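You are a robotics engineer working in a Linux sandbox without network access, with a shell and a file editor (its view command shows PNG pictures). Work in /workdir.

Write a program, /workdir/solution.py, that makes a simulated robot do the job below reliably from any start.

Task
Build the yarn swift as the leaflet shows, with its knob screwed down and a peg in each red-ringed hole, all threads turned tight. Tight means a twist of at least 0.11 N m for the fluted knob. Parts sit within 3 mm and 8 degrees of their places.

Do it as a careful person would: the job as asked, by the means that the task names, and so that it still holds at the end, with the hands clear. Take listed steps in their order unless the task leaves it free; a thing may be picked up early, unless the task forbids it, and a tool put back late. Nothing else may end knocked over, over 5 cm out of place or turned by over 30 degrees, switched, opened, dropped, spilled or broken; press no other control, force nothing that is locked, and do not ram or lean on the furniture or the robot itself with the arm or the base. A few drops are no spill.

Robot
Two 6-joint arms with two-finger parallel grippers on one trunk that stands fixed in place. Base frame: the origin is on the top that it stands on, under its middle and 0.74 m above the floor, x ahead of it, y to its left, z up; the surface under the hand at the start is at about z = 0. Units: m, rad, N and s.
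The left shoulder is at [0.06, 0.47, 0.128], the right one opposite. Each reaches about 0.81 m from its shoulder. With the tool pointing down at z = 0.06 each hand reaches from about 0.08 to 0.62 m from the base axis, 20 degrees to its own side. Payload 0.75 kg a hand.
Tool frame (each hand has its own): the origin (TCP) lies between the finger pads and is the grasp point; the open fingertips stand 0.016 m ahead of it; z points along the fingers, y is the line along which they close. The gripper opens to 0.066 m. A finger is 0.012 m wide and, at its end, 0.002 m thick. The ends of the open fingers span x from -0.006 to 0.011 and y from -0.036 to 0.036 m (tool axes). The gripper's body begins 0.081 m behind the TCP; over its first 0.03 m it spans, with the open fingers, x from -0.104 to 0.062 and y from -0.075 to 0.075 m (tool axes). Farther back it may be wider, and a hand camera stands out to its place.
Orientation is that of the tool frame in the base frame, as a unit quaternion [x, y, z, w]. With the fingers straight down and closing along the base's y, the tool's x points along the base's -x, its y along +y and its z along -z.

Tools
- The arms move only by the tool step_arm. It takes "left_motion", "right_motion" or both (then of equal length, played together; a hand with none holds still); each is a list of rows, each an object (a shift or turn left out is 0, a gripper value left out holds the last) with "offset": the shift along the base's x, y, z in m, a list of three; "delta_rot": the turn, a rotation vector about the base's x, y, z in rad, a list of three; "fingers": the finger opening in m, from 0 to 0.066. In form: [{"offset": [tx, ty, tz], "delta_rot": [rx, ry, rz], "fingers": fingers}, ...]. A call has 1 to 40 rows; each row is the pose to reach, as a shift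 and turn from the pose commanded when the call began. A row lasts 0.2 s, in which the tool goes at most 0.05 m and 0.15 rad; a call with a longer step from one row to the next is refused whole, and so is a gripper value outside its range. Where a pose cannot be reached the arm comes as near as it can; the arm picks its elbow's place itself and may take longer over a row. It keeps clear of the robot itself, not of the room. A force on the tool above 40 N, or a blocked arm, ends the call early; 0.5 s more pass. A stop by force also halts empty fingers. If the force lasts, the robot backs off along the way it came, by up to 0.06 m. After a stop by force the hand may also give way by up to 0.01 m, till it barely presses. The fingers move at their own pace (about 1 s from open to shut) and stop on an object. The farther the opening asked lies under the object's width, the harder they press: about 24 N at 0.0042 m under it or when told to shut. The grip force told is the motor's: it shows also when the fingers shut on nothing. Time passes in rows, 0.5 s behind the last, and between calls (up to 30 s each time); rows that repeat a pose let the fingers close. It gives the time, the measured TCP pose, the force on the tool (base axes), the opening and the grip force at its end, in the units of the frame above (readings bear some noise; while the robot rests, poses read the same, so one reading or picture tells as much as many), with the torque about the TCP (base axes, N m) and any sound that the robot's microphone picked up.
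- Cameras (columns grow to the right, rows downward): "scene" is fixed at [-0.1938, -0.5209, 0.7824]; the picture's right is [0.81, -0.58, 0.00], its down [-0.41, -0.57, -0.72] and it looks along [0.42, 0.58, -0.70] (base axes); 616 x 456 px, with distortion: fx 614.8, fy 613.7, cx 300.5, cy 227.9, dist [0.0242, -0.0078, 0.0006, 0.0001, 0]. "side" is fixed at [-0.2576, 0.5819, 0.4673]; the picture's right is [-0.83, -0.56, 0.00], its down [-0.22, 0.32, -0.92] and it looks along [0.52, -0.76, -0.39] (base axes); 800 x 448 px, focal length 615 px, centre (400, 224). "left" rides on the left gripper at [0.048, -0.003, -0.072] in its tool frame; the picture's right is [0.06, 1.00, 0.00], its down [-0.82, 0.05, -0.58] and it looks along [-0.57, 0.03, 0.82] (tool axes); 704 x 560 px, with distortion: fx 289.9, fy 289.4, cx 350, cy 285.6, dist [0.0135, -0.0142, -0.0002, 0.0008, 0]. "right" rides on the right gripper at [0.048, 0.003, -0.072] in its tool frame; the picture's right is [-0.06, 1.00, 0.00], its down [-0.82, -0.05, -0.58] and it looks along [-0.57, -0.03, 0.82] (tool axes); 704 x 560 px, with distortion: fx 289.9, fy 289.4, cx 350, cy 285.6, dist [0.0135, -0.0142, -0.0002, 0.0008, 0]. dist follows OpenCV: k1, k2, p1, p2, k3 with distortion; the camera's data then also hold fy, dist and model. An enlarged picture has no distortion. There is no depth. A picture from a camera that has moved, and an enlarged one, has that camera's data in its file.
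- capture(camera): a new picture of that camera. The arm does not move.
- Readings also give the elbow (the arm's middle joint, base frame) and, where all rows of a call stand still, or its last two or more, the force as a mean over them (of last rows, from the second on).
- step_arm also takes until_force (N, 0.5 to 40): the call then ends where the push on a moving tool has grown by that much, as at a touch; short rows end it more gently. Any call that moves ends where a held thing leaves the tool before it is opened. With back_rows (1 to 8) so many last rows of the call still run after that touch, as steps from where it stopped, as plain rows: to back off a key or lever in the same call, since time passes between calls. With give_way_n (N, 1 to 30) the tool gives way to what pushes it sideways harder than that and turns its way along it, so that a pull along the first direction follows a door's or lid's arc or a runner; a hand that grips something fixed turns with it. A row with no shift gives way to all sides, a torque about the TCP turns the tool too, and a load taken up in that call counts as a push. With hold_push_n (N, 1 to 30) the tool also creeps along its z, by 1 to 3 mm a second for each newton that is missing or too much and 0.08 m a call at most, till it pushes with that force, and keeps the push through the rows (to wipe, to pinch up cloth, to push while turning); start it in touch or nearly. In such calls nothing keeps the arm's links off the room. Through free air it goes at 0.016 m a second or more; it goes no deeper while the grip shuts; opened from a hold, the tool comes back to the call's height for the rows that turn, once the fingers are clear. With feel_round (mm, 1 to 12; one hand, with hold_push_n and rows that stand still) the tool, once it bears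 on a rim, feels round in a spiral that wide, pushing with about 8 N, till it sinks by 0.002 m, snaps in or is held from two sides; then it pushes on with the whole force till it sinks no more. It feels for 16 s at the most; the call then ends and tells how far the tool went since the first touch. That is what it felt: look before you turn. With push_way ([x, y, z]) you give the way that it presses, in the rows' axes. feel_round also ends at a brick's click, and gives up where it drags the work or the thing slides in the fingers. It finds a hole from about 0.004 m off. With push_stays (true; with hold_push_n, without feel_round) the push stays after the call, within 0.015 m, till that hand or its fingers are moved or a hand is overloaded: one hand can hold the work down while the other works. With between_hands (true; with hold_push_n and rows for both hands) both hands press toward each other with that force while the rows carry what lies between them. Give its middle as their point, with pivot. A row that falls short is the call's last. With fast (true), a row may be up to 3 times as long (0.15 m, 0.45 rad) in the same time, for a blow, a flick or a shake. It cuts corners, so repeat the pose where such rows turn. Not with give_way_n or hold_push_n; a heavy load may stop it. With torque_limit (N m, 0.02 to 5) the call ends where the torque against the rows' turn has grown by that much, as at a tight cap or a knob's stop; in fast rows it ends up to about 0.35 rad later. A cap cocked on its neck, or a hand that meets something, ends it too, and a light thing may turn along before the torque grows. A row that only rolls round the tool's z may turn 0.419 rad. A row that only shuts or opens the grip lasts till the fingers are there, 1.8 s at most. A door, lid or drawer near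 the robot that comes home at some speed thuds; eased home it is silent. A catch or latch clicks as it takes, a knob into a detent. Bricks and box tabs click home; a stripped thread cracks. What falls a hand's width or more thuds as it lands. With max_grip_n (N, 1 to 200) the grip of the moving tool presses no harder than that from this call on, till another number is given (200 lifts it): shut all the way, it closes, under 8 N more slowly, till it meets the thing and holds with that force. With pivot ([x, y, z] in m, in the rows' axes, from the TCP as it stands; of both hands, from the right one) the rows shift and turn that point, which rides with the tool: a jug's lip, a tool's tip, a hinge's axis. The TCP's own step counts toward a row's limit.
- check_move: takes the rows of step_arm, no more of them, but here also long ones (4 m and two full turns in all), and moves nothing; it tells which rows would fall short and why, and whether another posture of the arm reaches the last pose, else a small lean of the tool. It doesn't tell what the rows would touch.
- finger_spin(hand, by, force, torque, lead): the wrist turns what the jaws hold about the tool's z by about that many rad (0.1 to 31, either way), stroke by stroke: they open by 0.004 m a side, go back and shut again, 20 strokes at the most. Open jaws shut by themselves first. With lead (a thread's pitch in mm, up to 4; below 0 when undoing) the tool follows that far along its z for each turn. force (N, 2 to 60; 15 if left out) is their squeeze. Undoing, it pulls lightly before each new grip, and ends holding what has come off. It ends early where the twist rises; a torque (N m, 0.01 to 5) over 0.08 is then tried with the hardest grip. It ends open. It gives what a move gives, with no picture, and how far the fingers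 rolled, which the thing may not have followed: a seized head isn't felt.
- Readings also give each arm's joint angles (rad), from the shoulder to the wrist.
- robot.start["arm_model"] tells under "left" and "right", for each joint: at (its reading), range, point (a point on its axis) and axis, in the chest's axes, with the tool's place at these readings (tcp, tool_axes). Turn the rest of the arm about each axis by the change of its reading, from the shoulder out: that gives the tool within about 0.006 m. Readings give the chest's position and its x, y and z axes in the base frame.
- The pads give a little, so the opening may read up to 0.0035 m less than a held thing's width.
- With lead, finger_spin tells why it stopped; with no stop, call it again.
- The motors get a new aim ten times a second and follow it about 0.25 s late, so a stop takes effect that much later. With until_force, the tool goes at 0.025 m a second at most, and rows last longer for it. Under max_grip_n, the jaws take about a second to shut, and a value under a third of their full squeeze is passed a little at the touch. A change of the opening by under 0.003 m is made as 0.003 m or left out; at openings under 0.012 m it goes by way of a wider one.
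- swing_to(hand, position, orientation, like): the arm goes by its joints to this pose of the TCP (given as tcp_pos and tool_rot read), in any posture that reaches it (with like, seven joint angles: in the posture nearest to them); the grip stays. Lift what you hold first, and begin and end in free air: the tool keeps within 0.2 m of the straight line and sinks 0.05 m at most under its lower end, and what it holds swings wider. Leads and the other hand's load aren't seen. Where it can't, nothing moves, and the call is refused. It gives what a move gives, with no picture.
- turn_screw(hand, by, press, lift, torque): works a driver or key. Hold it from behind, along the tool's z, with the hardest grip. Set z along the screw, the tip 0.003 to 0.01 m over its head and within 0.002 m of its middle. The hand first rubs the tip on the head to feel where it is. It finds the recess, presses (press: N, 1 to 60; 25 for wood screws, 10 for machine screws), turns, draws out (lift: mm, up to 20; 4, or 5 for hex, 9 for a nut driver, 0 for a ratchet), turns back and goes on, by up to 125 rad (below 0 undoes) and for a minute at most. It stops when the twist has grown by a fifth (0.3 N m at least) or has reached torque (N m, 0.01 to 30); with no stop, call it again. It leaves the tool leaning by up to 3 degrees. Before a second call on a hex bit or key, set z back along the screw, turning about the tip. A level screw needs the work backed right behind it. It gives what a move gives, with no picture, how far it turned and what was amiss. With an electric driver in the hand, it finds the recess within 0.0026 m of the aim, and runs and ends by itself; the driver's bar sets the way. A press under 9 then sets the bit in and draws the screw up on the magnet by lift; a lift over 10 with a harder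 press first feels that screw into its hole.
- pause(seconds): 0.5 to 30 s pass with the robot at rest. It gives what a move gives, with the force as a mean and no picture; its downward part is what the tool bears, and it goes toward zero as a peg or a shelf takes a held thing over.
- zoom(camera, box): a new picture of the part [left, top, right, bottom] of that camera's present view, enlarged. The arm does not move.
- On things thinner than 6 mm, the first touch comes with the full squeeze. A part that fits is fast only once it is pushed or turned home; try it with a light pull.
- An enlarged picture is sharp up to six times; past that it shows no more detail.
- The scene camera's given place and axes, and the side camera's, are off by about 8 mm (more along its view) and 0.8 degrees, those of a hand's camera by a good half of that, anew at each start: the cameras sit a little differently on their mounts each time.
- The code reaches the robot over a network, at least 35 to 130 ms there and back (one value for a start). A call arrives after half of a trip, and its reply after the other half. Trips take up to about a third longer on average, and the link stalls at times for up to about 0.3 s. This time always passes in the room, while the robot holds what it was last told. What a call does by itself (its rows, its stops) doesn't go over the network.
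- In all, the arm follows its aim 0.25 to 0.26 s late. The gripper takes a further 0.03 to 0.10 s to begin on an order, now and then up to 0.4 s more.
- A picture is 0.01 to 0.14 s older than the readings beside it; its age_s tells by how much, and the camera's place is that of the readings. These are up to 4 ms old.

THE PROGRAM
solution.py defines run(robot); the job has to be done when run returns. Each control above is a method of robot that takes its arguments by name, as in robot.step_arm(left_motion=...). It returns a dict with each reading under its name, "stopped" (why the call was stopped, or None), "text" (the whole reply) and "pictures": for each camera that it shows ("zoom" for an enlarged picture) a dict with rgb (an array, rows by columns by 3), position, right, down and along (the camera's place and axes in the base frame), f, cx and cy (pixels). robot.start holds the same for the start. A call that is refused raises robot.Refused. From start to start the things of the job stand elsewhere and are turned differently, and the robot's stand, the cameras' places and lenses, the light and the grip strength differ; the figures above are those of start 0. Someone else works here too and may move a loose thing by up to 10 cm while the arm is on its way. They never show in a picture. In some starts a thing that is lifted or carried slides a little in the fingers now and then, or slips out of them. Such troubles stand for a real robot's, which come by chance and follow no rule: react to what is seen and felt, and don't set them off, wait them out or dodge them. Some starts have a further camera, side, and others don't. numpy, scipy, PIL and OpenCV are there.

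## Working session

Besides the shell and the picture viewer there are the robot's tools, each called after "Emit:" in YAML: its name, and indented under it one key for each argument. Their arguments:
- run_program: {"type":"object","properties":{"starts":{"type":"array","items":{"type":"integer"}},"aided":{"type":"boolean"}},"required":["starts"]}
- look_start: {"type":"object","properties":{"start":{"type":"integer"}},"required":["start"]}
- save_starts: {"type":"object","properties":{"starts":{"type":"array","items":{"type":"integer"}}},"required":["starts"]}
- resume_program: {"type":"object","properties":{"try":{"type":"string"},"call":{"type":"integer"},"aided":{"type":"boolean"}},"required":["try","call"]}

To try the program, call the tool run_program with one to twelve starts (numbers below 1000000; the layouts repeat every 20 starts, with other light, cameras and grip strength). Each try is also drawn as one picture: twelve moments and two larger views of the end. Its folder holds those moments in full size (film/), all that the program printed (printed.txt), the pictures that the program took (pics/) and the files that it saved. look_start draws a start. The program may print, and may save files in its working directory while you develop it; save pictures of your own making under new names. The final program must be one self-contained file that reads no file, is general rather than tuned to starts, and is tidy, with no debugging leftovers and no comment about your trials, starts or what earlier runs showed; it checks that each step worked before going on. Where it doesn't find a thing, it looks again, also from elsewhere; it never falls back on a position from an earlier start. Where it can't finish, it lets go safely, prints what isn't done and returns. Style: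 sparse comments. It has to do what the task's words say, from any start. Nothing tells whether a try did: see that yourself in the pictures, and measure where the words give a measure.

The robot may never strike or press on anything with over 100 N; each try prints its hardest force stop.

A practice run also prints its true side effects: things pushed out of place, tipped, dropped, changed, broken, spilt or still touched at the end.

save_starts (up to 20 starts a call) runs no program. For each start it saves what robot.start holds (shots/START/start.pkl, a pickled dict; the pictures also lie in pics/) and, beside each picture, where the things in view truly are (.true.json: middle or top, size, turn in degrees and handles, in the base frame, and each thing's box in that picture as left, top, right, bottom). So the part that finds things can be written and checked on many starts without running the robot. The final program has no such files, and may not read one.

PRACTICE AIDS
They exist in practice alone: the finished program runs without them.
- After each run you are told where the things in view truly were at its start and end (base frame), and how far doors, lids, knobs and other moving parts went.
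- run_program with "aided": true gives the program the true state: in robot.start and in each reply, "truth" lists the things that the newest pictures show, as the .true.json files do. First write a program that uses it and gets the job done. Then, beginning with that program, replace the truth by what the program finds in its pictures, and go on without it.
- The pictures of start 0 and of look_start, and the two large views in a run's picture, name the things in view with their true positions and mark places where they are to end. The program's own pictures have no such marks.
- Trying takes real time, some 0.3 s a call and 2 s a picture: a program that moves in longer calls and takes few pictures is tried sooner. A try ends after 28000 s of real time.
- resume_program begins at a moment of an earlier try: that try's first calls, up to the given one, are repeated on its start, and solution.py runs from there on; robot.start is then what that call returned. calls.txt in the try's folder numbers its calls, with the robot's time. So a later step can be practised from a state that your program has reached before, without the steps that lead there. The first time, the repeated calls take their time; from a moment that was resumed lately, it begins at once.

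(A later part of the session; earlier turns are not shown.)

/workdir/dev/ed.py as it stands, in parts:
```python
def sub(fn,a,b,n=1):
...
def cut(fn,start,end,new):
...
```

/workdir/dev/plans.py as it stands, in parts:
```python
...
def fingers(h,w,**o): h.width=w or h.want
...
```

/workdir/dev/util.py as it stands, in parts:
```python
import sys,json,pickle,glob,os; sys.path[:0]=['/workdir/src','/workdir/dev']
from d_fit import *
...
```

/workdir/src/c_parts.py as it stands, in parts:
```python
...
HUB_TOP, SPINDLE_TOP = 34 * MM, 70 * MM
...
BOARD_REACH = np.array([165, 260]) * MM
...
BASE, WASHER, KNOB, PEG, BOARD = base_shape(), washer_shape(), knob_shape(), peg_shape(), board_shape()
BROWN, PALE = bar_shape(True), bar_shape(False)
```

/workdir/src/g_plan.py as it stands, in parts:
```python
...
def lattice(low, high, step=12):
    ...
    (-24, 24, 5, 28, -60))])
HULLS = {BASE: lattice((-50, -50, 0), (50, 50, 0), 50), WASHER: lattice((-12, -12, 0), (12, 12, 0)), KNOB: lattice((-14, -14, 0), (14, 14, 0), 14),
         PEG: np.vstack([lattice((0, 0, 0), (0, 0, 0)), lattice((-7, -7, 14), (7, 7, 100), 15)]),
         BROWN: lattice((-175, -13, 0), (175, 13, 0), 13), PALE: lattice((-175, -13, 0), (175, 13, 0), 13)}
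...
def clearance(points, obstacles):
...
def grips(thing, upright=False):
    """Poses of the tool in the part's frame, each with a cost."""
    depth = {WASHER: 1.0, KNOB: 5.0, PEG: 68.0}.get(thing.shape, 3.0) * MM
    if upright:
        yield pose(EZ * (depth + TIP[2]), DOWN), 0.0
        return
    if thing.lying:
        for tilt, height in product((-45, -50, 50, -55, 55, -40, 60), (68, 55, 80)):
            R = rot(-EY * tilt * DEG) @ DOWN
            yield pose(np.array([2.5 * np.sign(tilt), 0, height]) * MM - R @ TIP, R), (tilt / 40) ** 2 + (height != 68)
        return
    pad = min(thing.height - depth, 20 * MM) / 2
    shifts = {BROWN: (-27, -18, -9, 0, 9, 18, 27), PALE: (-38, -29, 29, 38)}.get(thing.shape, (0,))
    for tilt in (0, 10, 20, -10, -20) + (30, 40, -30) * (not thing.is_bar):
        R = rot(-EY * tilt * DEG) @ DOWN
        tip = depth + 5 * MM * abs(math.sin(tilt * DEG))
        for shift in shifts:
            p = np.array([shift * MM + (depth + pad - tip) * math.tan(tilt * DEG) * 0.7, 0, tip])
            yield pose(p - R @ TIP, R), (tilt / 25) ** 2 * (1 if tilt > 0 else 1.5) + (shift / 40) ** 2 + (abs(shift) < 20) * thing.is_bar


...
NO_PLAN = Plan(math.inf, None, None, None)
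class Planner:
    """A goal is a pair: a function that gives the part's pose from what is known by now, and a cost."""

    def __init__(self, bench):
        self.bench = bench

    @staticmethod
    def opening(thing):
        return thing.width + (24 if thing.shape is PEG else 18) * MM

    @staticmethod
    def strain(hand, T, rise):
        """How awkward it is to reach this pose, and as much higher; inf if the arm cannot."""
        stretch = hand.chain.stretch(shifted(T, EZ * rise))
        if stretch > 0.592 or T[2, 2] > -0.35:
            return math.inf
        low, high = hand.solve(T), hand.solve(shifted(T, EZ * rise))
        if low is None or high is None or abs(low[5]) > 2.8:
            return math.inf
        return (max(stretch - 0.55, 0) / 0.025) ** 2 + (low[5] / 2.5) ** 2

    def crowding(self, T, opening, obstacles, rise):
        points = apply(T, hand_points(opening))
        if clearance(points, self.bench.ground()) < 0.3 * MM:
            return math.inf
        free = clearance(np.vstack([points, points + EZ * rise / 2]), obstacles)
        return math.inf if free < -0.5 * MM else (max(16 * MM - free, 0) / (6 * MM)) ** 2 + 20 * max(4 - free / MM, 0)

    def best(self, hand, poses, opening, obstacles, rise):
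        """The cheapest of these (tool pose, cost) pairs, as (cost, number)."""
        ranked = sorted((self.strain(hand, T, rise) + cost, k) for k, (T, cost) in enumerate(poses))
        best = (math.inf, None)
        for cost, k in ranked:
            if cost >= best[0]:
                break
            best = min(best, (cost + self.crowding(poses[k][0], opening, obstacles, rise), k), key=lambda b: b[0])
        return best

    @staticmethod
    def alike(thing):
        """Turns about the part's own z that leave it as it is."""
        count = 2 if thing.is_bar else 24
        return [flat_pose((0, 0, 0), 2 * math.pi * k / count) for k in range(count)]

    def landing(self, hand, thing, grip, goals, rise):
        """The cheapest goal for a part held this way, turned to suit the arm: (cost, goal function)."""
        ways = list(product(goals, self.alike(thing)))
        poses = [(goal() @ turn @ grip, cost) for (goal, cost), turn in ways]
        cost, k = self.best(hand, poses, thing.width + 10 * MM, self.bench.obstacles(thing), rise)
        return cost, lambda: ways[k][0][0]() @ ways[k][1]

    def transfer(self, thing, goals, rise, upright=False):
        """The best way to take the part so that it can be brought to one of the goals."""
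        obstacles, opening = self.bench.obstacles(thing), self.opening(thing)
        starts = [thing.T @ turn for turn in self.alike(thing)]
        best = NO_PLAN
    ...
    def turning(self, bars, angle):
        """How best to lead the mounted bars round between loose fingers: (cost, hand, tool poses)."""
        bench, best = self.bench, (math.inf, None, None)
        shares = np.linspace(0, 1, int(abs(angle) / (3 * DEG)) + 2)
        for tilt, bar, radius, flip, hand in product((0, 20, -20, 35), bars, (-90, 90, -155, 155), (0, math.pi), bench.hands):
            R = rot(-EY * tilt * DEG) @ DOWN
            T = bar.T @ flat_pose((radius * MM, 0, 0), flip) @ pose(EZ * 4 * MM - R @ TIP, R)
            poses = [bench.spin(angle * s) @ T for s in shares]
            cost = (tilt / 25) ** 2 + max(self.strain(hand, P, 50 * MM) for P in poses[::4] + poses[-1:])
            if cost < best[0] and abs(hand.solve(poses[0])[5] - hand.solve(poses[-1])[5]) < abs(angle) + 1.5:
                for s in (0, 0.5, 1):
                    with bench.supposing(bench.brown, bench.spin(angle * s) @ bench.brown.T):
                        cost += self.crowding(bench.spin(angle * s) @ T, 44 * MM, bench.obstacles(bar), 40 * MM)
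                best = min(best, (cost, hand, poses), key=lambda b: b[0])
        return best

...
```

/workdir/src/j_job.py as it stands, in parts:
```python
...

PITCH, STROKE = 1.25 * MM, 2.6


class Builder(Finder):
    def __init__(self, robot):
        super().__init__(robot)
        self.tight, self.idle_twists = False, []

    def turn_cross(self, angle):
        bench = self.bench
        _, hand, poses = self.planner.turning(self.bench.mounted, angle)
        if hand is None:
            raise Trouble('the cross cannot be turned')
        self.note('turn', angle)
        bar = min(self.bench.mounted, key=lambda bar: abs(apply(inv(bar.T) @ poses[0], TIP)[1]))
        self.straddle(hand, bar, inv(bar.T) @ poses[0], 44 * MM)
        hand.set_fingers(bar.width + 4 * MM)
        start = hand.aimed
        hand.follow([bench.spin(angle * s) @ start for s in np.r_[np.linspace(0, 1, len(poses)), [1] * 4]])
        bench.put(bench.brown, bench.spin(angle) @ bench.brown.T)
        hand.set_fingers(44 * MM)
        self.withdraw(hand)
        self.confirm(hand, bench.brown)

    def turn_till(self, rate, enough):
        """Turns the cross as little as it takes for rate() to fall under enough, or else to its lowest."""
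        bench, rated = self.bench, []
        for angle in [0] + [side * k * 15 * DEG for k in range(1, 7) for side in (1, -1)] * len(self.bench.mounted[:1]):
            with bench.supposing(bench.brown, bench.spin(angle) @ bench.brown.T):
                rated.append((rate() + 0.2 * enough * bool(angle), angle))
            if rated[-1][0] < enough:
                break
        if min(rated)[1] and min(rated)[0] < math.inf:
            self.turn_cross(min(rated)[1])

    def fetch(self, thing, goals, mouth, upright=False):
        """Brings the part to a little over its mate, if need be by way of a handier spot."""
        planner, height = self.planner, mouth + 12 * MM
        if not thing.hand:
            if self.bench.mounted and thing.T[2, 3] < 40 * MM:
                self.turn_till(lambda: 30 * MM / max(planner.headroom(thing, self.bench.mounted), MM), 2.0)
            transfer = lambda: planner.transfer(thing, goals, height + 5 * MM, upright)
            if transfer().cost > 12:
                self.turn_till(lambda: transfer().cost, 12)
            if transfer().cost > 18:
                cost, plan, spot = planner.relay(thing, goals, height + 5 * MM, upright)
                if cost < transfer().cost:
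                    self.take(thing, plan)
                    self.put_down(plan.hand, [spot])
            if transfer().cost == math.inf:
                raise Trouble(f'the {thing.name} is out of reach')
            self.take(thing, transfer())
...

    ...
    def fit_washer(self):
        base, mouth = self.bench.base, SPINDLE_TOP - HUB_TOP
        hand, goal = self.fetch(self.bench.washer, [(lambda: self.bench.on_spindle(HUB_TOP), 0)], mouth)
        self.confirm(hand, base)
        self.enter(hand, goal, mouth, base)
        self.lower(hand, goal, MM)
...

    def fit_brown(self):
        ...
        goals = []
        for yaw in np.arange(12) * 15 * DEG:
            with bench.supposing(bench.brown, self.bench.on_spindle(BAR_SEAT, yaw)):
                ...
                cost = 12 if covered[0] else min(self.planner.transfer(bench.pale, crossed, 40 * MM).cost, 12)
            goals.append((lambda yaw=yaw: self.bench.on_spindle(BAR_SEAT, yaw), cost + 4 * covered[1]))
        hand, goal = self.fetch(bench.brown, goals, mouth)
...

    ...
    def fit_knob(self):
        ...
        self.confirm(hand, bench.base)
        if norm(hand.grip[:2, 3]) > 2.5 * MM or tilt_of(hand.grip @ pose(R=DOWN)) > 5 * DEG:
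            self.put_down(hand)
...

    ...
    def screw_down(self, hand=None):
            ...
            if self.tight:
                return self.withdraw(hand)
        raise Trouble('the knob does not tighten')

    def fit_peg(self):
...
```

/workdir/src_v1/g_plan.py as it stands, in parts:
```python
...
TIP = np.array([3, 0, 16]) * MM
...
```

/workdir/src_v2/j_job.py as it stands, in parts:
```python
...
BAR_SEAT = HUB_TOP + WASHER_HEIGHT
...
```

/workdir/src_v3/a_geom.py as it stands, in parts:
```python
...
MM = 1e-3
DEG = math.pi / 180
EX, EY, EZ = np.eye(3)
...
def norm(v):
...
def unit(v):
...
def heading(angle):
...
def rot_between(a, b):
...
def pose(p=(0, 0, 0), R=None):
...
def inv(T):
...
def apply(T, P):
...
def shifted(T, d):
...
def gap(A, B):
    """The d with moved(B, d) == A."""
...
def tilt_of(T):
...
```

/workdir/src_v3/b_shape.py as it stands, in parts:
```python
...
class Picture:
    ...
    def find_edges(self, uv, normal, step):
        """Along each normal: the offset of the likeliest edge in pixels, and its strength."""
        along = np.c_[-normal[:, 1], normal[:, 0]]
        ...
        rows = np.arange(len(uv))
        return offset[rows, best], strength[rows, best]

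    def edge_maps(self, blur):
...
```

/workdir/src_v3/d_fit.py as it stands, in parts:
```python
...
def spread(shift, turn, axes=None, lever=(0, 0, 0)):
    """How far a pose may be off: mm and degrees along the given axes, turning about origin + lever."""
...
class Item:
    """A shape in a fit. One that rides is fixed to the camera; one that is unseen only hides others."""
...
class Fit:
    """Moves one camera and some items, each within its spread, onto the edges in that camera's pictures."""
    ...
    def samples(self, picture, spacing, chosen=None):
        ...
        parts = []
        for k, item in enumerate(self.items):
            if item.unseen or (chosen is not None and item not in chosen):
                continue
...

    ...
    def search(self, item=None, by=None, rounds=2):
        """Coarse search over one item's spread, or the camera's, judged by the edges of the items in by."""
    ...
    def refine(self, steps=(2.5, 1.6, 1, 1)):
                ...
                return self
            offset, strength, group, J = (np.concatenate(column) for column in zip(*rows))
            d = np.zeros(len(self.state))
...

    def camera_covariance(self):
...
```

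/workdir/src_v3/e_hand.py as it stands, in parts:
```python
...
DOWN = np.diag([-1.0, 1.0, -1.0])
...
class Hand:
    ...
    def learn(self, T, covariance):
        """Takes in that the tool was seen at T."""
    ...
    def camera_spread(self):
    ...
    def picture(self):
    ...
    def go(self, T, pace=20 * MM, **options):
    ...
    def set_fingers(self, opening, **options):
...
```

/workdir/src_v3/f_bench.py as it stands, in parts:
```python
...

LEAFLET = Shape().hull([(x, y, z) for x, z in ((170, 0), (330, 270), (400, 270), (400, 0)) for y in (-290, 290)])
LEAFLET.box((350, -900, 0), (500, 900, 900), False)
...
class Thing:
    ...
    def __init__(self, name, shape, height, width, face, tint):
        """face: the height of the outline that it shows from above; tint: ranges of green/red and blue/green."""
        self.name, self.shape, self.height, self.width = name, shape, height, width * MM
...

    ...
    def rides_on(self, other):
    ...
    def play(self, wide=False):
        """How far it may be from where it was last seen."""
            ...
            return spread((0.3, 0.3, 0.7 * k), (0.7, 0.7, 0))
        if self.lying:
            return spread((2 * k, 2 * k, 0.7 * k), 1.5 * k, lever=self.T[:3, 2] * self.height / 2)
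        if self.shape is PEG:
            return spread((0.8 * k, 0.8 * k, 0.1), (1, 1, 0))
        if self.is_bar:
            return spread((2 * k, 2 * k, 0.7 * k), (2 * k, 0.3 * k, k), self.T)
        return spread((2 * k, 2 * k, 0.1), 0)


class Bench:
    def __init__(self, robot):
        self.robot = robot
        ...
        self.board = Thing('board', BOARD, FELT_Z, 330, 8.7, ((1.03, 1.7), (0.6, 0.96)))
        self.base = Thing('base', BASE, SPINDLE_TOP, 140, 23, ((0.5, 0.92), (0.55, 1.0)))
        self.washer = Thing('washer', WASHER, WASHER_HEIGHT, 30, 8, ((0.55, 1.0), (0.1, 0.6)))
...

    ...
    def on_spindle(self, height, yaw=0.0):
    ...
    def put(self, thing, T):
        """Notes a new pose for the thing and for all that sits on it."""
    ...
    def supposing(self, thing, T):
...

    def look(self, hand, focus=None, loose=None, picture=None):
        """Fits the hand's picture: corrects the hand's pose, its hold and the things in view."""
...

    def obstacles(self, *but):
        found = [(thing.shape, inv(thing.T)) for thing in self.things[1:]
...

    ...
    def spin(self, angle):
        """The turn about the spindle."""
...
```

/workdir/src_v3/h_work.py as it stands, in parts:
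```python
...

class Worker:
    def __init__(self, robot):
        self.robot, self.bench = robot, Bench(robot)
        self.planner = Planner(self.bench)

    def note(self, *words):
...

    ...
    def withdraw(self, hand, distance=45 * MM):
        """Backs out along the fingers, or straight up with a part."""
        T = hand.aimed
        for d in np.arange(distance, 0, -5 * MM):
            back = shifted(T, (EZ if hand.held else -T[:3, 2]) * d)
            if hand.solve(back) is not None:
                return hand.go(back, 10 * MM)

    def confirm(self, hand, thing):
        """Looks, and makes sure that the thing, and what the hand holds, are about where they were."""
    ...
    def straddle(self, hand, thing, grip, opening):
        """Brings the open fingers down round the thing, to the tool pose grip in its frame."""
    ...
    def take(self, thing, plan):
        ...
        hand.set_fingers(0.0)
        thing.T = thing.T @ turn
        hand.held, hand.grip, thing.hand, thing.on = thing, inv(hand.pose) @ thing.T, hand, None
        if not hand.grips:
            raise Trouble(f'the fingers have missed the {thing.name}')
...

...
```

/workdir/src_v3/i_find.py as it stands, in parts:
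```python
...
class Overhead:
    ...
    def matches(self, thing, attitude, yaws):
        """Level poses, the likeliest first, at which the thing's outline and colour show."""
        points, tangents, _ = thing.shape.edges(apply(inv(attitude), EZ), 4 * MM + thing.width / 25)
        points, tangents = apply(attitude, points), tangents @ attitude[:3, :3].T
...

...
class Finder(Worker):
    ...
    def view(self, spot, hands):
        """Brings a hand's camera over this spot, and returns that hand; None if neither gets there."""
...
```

View /tmp/m.png

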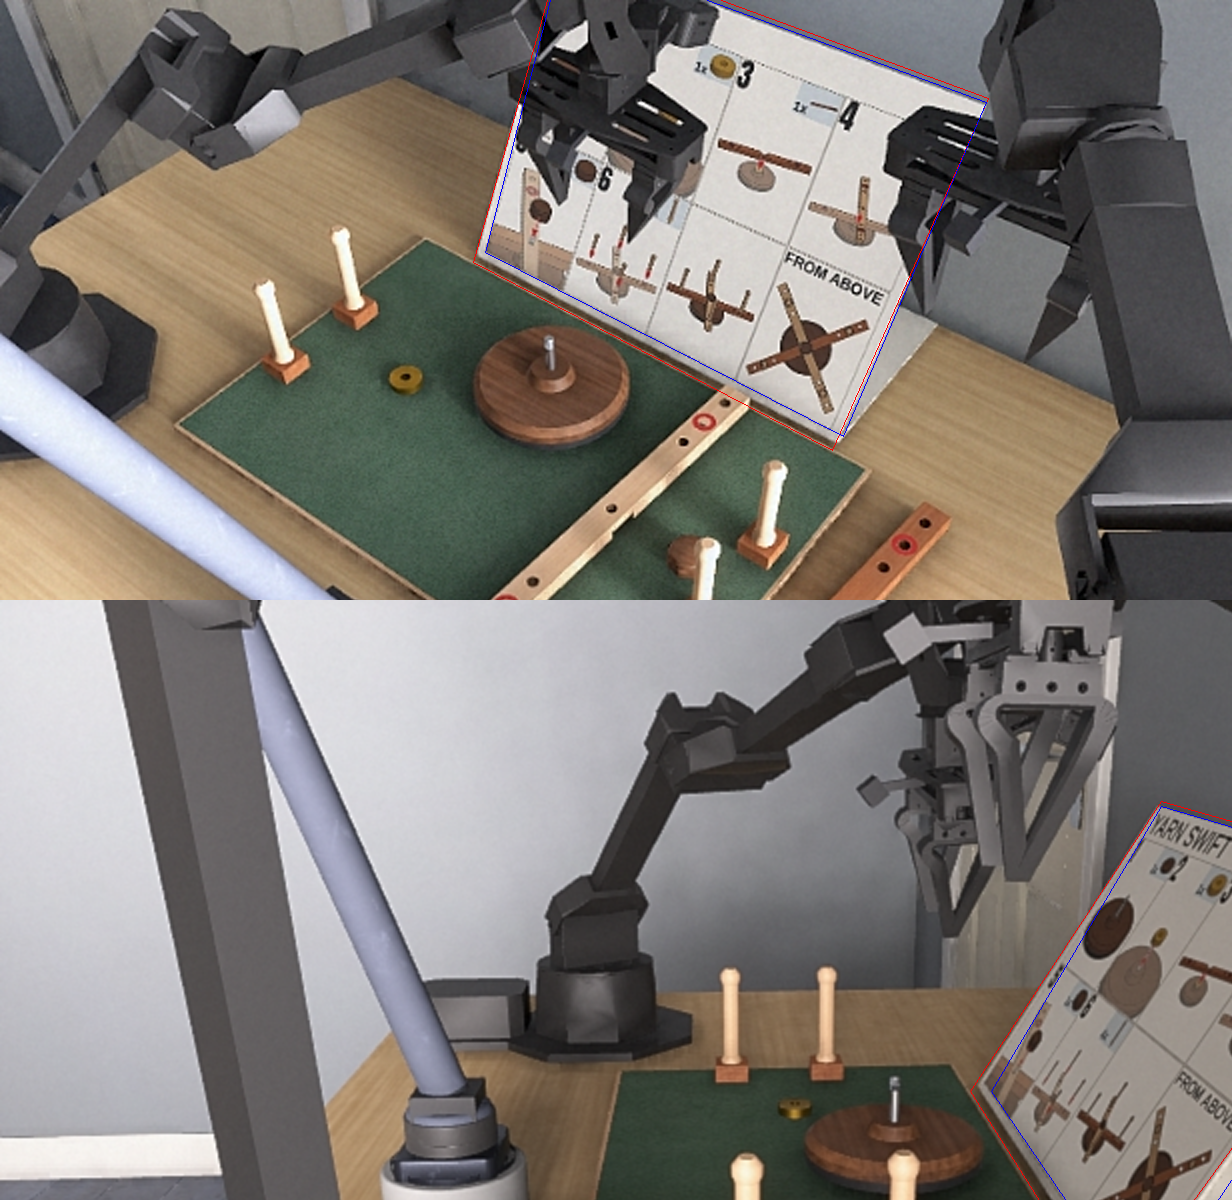

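```bash
cd /workdir && cat > /tmp/e.py <<'EOF'
import sys; sys.path.insert(0,'/workdir/dev')
from ed import *
# glare
sub('src/b_shape.py','''"""Along each normal: the offset of the likeliest edge in pixels, and its strength."""''','''"""Along each normal: the offset of the likeliest edge in pixels, its strength, and whether glare may hide it."""''')
sub('src/b_shape.py',"        return offset[rows, best], strength[rows, best]\n","        return offset[rows, best], strength[rows, best], colour[:, 5:-5].max(2).min(1) > 240\n")
sub('src/d_fit.py',"offset, strength, group, J = (np.concatenate","offset, strength, glare, group, J = (np.concatenate")
cut('src/d_fit.py',"        for k, item in enumerate(self.items):\n            parts = [good","        return self\n\n    def camera_cov",'''        counts = np.where(glare & ~good, 0.3, 1.0)
        for k, item in enumerate(self.items):
            parts = [group == 2 * k, group == 2 * k + 1, group // 2 == k]
            if not item.unseen:
                item.shown = int(parts[2].sum())
                item.support = min((good[part].sum() / counts[part].sum() for part in parts
                                    if part.sum() >= min(20, item.shown) > 0), default=0.0)
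''')
# bench
sub('src/f_bench.py',"((170, 0), (330, 270), (400, 270), (400, 0))","((173, 0), (330, 270), (400, 270), (400, 0))")
sub('src/f_bench.py',"BASE, SPINDLE_TOP, 140, 23,","BASE, SPINDLE_TOP, 8, 23,")
sub('src/f_bench.py','''"""face: the height of the outline that it shows from above; tint: ranges of green/red and blue/green."""''',
 '''"""width: where it is gripped; face: the height of its outline from above; tint: green/red and blue/green."""''')
sub('src/i_find.py',"4 * MM + thing.width / 25)","(16 if thing.shape is BOARD else 9 if thing.shape is BASE else 5) * MM)")
sub('src/f_bench.py','''        if self.lying:
            return spread((2 * k, 2 * k, 0.7 * k), 1.5 * k, lever=self.T[:3, 2] * self.height / 2)
        if self.shape is PEG:
            return spread((0.8 * k, 0.8 * k, 0.1), (1, 1, 0))
        if self.is_bar:
            return spread((2 * k, 2 * k, 0.7 * k), (2 * k, 0.3 * k, k), self.T)
''','''        if self.is_bar:
            return spread((2 * k, 2 * k, 0.7 * k), (2 * k, 0.3 * k, k), self.T)
        if tilt_of(self.T) > 6 * DEG:
            return spread((2 * k, 2 * k, 0.7 * k), 1.5 * k, lever=self.T[:3, 2] * self.height / 2)
        if self.shape is PEG:
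            return spread((0.8 * k, 0.8 * k, 0.1), (1, 1, 0))
''')
cut('src/f_bench.py','    def look(self, hand','    def obstacles(self','''    @staticmethod
    def in_fingers(hand, picture, loose):
        """Fits the held part: it is where it was, unless the picture clearly shows it elsewhere."""
        stays, slid = (Item(hand.held.shape, hand.pose @ hand.grip, play, rides=True) for play in (hand.held.play(), loose))
        Fit([picture], [stays, hand.fingers()]).refine((1.3, 1, 1))
        Fit([picture], [slid, hand.fingers()]).search(slid).refine()
        item = slid if slid.support > stays.support + 0.08 else stays
        if item.found:
            hand.grip = inv(hand.pose) @ item.T
        item.T, item.loose, item.unseen = hand.pose @ hand.grip, np.zeros((6, 6)), True
        return item

    def look(self, hand, focus=None, loose=None, picture=None):
        """Fits the hand's picture: corrects the hand's pose, its hold and the things in view."""
        self.picture = picture = picture or hand.picture()
        picture.pose = hand.pose @ hand.mount
        if hand.held:
            hand.held.T = hand.pose @ hand.grip
        items = self.items(hand)
        if loose is not None:
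            items[focus].loose = loose
        if hand.held:
            items[hand.held] = self.in_fingers(hand, picture, items[hand.held].loose)
        fit = Fit([picture], [*items.values(), hand.fingers()], hand.camera_spread())
        fit.search(by=[item for thing, item in items.items() if not thing.hand and (loose is None or thing is not focus)])
        if focus and not focus.hand:
            fit.search(items[focus])
        fit.refine()
        self.anchored = sum(item.support * item.shown for item in items.values() if item.found and not item.rides) > 50
        if self.anchored:
            tool, lever = fit.camera @ inv(hand.mount), np.eye(6)
            lever[:3, 3:] = np.cross(np.eye(3), tool[:3, 3] - fit.camera[:3, 3]).T
            hand.learn(tool, lever @ fit.camera_covariance() @ lever.T)
            for thing, item in items.items():
                if item.found and not thing.hand:
                    self.put(thing, item.T)
        if hand.held:
            hand.held.T = hand.pose @ hand.grip
        self.fit = fit
        return items

''')
# planner
sub('src/g_plan.py',"HULLS = {BASE: lattice((-50, -50, 0), (50, 50, 0), 50), WASHER: lattice((-12, -12, 0), (12, 12, 0)), KNOB: lattice((-14, -14, 0), (14, 14, 0), 14),",
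"HULLS = {BASE: np.array([heading(k * 15 * DEG) * 70 * MM for k in range(24)]),\n         WASHER: lattice((-12, -12, 0), (12, 12, 0)), KNOB: lattice((-14, -14, 0), (14, 14, 0), 14),")
sub('src/g_plan.py',"{WASHER: 1.0, KNOB: 5.0, PEG: 68.0}","{BASE: 39.0, WASHER: 1.0, KNOB: 5.0, PEG: 68.0}")
sub('src/g_plan.py',"+ (low[5] / 2.5) ** 2\n","+ (low[5] / 2.5) ** 2 + (T[2, 1] / 0.15) ** 2\n")
sub('src/g_plan.py','''    def best(self, hand, poses''','''    def room(self, *poses):
        """How clear of all that is not part of the swift a bar is at these poses."""
        own = [thing for thing in self.bench.things if thing.is_bar or thing.rides_on(self.bench.base)]
        return clearance(np.vstack([apply(T, HULLS[BROWN]) for T in poses]), self.bench.obstacles(*own))

    def cramping(self, *poses):
        free = self.room(*poses)
        return math.inf if free < 0 else (max(14 * MM - free, 0) / (4 * MM)) ** 2

    def best(self, hand, poses''')
sub('src/g_plan.py',"        ways = list(product(goals, self.alike(thing)))\n","""        goals = [(goal, cost + (self.cramping(goal()) if thing.is_bar else 0)) for goal, cost in goals]
        ways = list(product(goals, self.alike(thing)))
""")
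sub('src/g_plan.py','''        shares = np.linspace(0, 1, int(abs(angle) / (3 * DEG)) + 2)
''','''        shares = np.linspace(0, 1, int(abs(angle) / (3 * DEG)) + 2)
        rooms = [self.room(*(bench.spin(angle * s) @ bar.T for bar in bars)) for s in shares]
        if min(rooms) < min(rooms[0] - MM, 6 * MM):
            return best
''')
# worker
sub('src/h_work.py','''        """Backs out along the fingers, or straight up with a part."""
        T = hand.aimed
        for d in np.arange(distance, 0, -5 * MM):
            back = shifted(T, (EZ if hand.held else -T[:3, 2]) * d)
''','''        """Backs out along the fingers, or up with a part."""
        T = hand.aimed
        way = -T[:3, 2] if not hand.held else EZ if hand.held.lying else hand.held.T[:3, 2]
        for d in np.arange(distance, 0, -5 * MM):
            back = shifted(T, way * d)
''')
sub('src/h_work.py','''        thing.T = thing.T @ turn
        hand.held, hand.grip, thing.hand, thing.on = thing, inv(hand.pose) @ thing.T, hand, None
''','''        hand.held, hand.grip, thing.hand, thing.on = thing, squared(thing, inv(hand.pose) @ thing.T @ turn), hand, None
        thing.T = hand.pose @ hand.grip
''')
sub('src/h_work.py','''

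class Worker:''','''

def squared(thing, T):
    """The part's pose in the tool's frame once the pads have closed on it."""
    across = T[:3, 1] * np.sign(T[1, 1]) if thing.is_bar else unit(EY - T[1, 2] * T[:3, 2])
    T = pose(TIP, rot_between(across, EY)) @ pose(-TIP) @ T
    return shifted(T, -EY * T[1, 3])


class Worker:''')
# job
cut('src/j_job.py','    def turn_cross(self, angle):','        bar = min(self.bench.mounted, key','''    def turn_cross(self, angle, hand, poses):
        bench = self.bench
        self.note('turn', angle)
''')
cut('src/j_job.py','        bench, rated = self.bench, []','    def fetch(self','''        bench, best = self.bench, (rate(), None)
        for angle in [side * k * 15 * DEG for k in range(1, 7) for side in (1, -1)] * bool(bench.mounted):
            if best[0] < enough:
                break
            with bench.supposing(bench.brown, bench.spin(angle) @ bench.brown.T):
                rating = rate() + 0.2 * enough
            if rating < best[0]:
                _, hand, poses = self.planner.turning(bench.mounted, angle)
                best = (rating, (angle, hand, poses)) if hand else best
        if best[1]:
            self.turn_cross(*best[1])

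    def make_room(self):
        """Draws the base aside by its spindle, by no more than 4 cm, if the cross would not fit where it stands."""
        bench, base, planner = self.bench, self.bench.base, self.planner
        room = lambda: max(planner.room(*(bench.on_spindle(BAR_SEAT, yaw + k * math.pi / 2) for k in (0, 1))) for yaw in YAWS[:6])
        if self.drawn or room() > 10 * MM:
            return
        ways = []
        for shift in lattice((-40, -40, 0), (40, 40, 0), 10):
            with bench.supposing(base, shifted(base.T, shift)):
                rim = apply(base.T, HULLS[BASE] + EZ * 6 * MM)
                on_felt = np.all(np.abs(apply(inv(bench.board.T), rim)[:, :2]) < BOARD_REACH + 10 * MM)
                if norm(shift) < 41 * MM and on_felt and clearance(rim, bench.obstacles(base)) > 6 * MM:
                    ways.append((min(room(), 30 * MM) - norm(shift) / 4, shift))
        gain, shift = max(ways, key=lambda way: way[0], default=(-math.inf, None))
        plan = planner.transfer(base, [(lambda: shifted(base.T, shift), 0)], 40 * MM) if gain > room() else NO_PLAN
        if plan.hand:
            hand = plan.hand
            self.note('draw', (shift / MM).round())
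            self.straddle(hand, base, inv(base.T) @ plan.start @ plan.grip, planner.opening(base))
            hand.set_fingers(0.0)
            self.drawn, start = True, hand.pose
            hand.go(shifted(hand.aimed, shift), 4 * MM)
            bench.put(base, shifted(base.T, gap(hand.pose, start)[:3] * [1, 1, 0]))
            hand.go(hand.pose)
            hand.set_fingers(planner.opening(base))
            self.withdraw(hand)
            self.confirm(hand, base)

''')
sub('src/j_job.py',"PITCH, STROKE = 1.25 * MM, 2.6\n","PITCH, STROKE = 1.25 * MM, 2.6\nYAWS = np.arange(12) * 15 * DEG\n")
sub('src/j_job.py',"self.tight, self.idle_twists = False, []","self.drawn, self.tight, self.idle_twists = False, False, []")
sub('src/j_job.py',"        base, mouth = self.bench.base, SPINDLE_TOP - HUB_TOP\n","        base, mouth = self.bench.base, SPINDLE_TOP - HUB_TOP\n        if not self.bench.washer.hand:\n            self.make_room()\n")
sub('src/j_job.py',"for yaw in np.arange(12) * 15 * DEG:","for yaw in YAWS:")
sub('src/j_job.py',"cost + 4 * covered[1]))","cost + 4 * covered[1] + self.planner.cramping(crossed[0][0]())))")
sub('src/j_job.py',"        if norm(hand.grip[:2, 3]) > 2.5 * MM or","        self.note('grip', (hand.grip[:2, 3] / MM).round(1), round(tilt_of(hand.grip @ pose(R=DOWN)) / DEG))\n        if norm(hand.grip[:2, 3]) > 2.5 * MM or")
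EOF
python /tmp/e.py && grep -n "def drawfit" -A14 dev/util.py
```

```text
44:def drawfit(fit,k=0,scale=1,px=6):
45-    pic=fit.pictures[k]
46-    im=cv2.resize(pic.rgb,None,fx=scale,fy=scale,interpolation=cv2.INTER_CUBIC)
47-    uv,n,own,J=fit.samples(pic,px)
48-    for u in uv: cv2.circle(im,tuple(int(round(16*((x+0.5)*scale-0.5))) for x in u),12,(0,255,255),-1,cv2.LINE_AA,4)
49-    return im
50-def world0():
51-    it=[(BASE,flat_pose([0.25,0,0.009])),(WASHER,flat_pose([0.2471,0.1041,0.009])),(BROWN,flat_pose([0.135,0,0.009],-90*DEG)),
52-        (PALE,flat_pose([0.3602,-0.0423,0.009],93*DEG+0.0045)),(KNOB,flat_pose([0.2847,-0.1565,0.009])),(BOARD,flat_pose([0.26,0,0]))]
53-    return it+[(PEG,flat_pose(np.array([0.26,0,0])+h)) for h in HOLDERS]
54-MOUNT=pickle.load(open('/workdir/dev/mount.pkl','rb')) if os.path.exists('/workdir/dev/mount.pkl') else None
55-def truemount(start,h):
56-    d=pickle.load(open(f'/workdir/shots/{start}/start.pkl','rb')); pic=Picture(d['pictures'][h]); pic.pose=MOUNT[h]
57-    return Fit([pic],[Item(fingers_shape(d[h+'_gripper_width']),np.eye(4))],spread(4,0.35)).search().refine().camera
```

```bash
cd /workdir; ls; wc -l src/*.py dev/*.py; cat solution.py
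```

```text
dev
mont.py
pics
runs
shots
solution.py
src
src_v1
src_v2
src_v3
start0
   156 src/a_geom.py
   194 src/b_shape.py
    81 src/c_parts.py
   159 src/d_fit.py
   181 src/e_hand.py
   184 src/f_bench.py
   240 src/g_plan.py
   193 src/h_work.py
   248 src/i_find.py
   296 src/j_job.py
    69 dev/ba.py
    36 dev/colours.py
    21 dev/det.py
     4 dev/ed.py
   103 dev/exp.py
    76 dev/fingerfit.py
    28 dev/fp.py
   117 dev/harness.py
    27 dev/id1.py
    22 dev/id2.py
    22 dev/id3.py
    20 dev/id4.py
    13 dev/logrobot.py
    59 dev/plans.py
    23 dev/plot.py
     5 dev/rd.py
    16 dev/rect.py
    26 dev/replay.py
    86 dev/shapefit.py
    13 dev/t1.py
     3 dev/t10.py
    17 dev/t11.py
    10 dev/t12.py
    24 dev/t13.py
    16 dev/t14.py
    14 dev/t15.py
    16 dev/t16.py
     6 dev/t2.py
    16 dev/t3.py
    13 dev/t4.py
    11 dev/t5.py
     6 dev/t6.py
     6 dev/t7.py
    14 dev/t8.py
    16 dev/t9.py
    11 dev/t_finger.py
    57 dev/util.py
  2974 total
import sys; sys.path[:0]=['/workdir/src','/workdir/dev']
from harness import *
def run(robot): main(robot)
```

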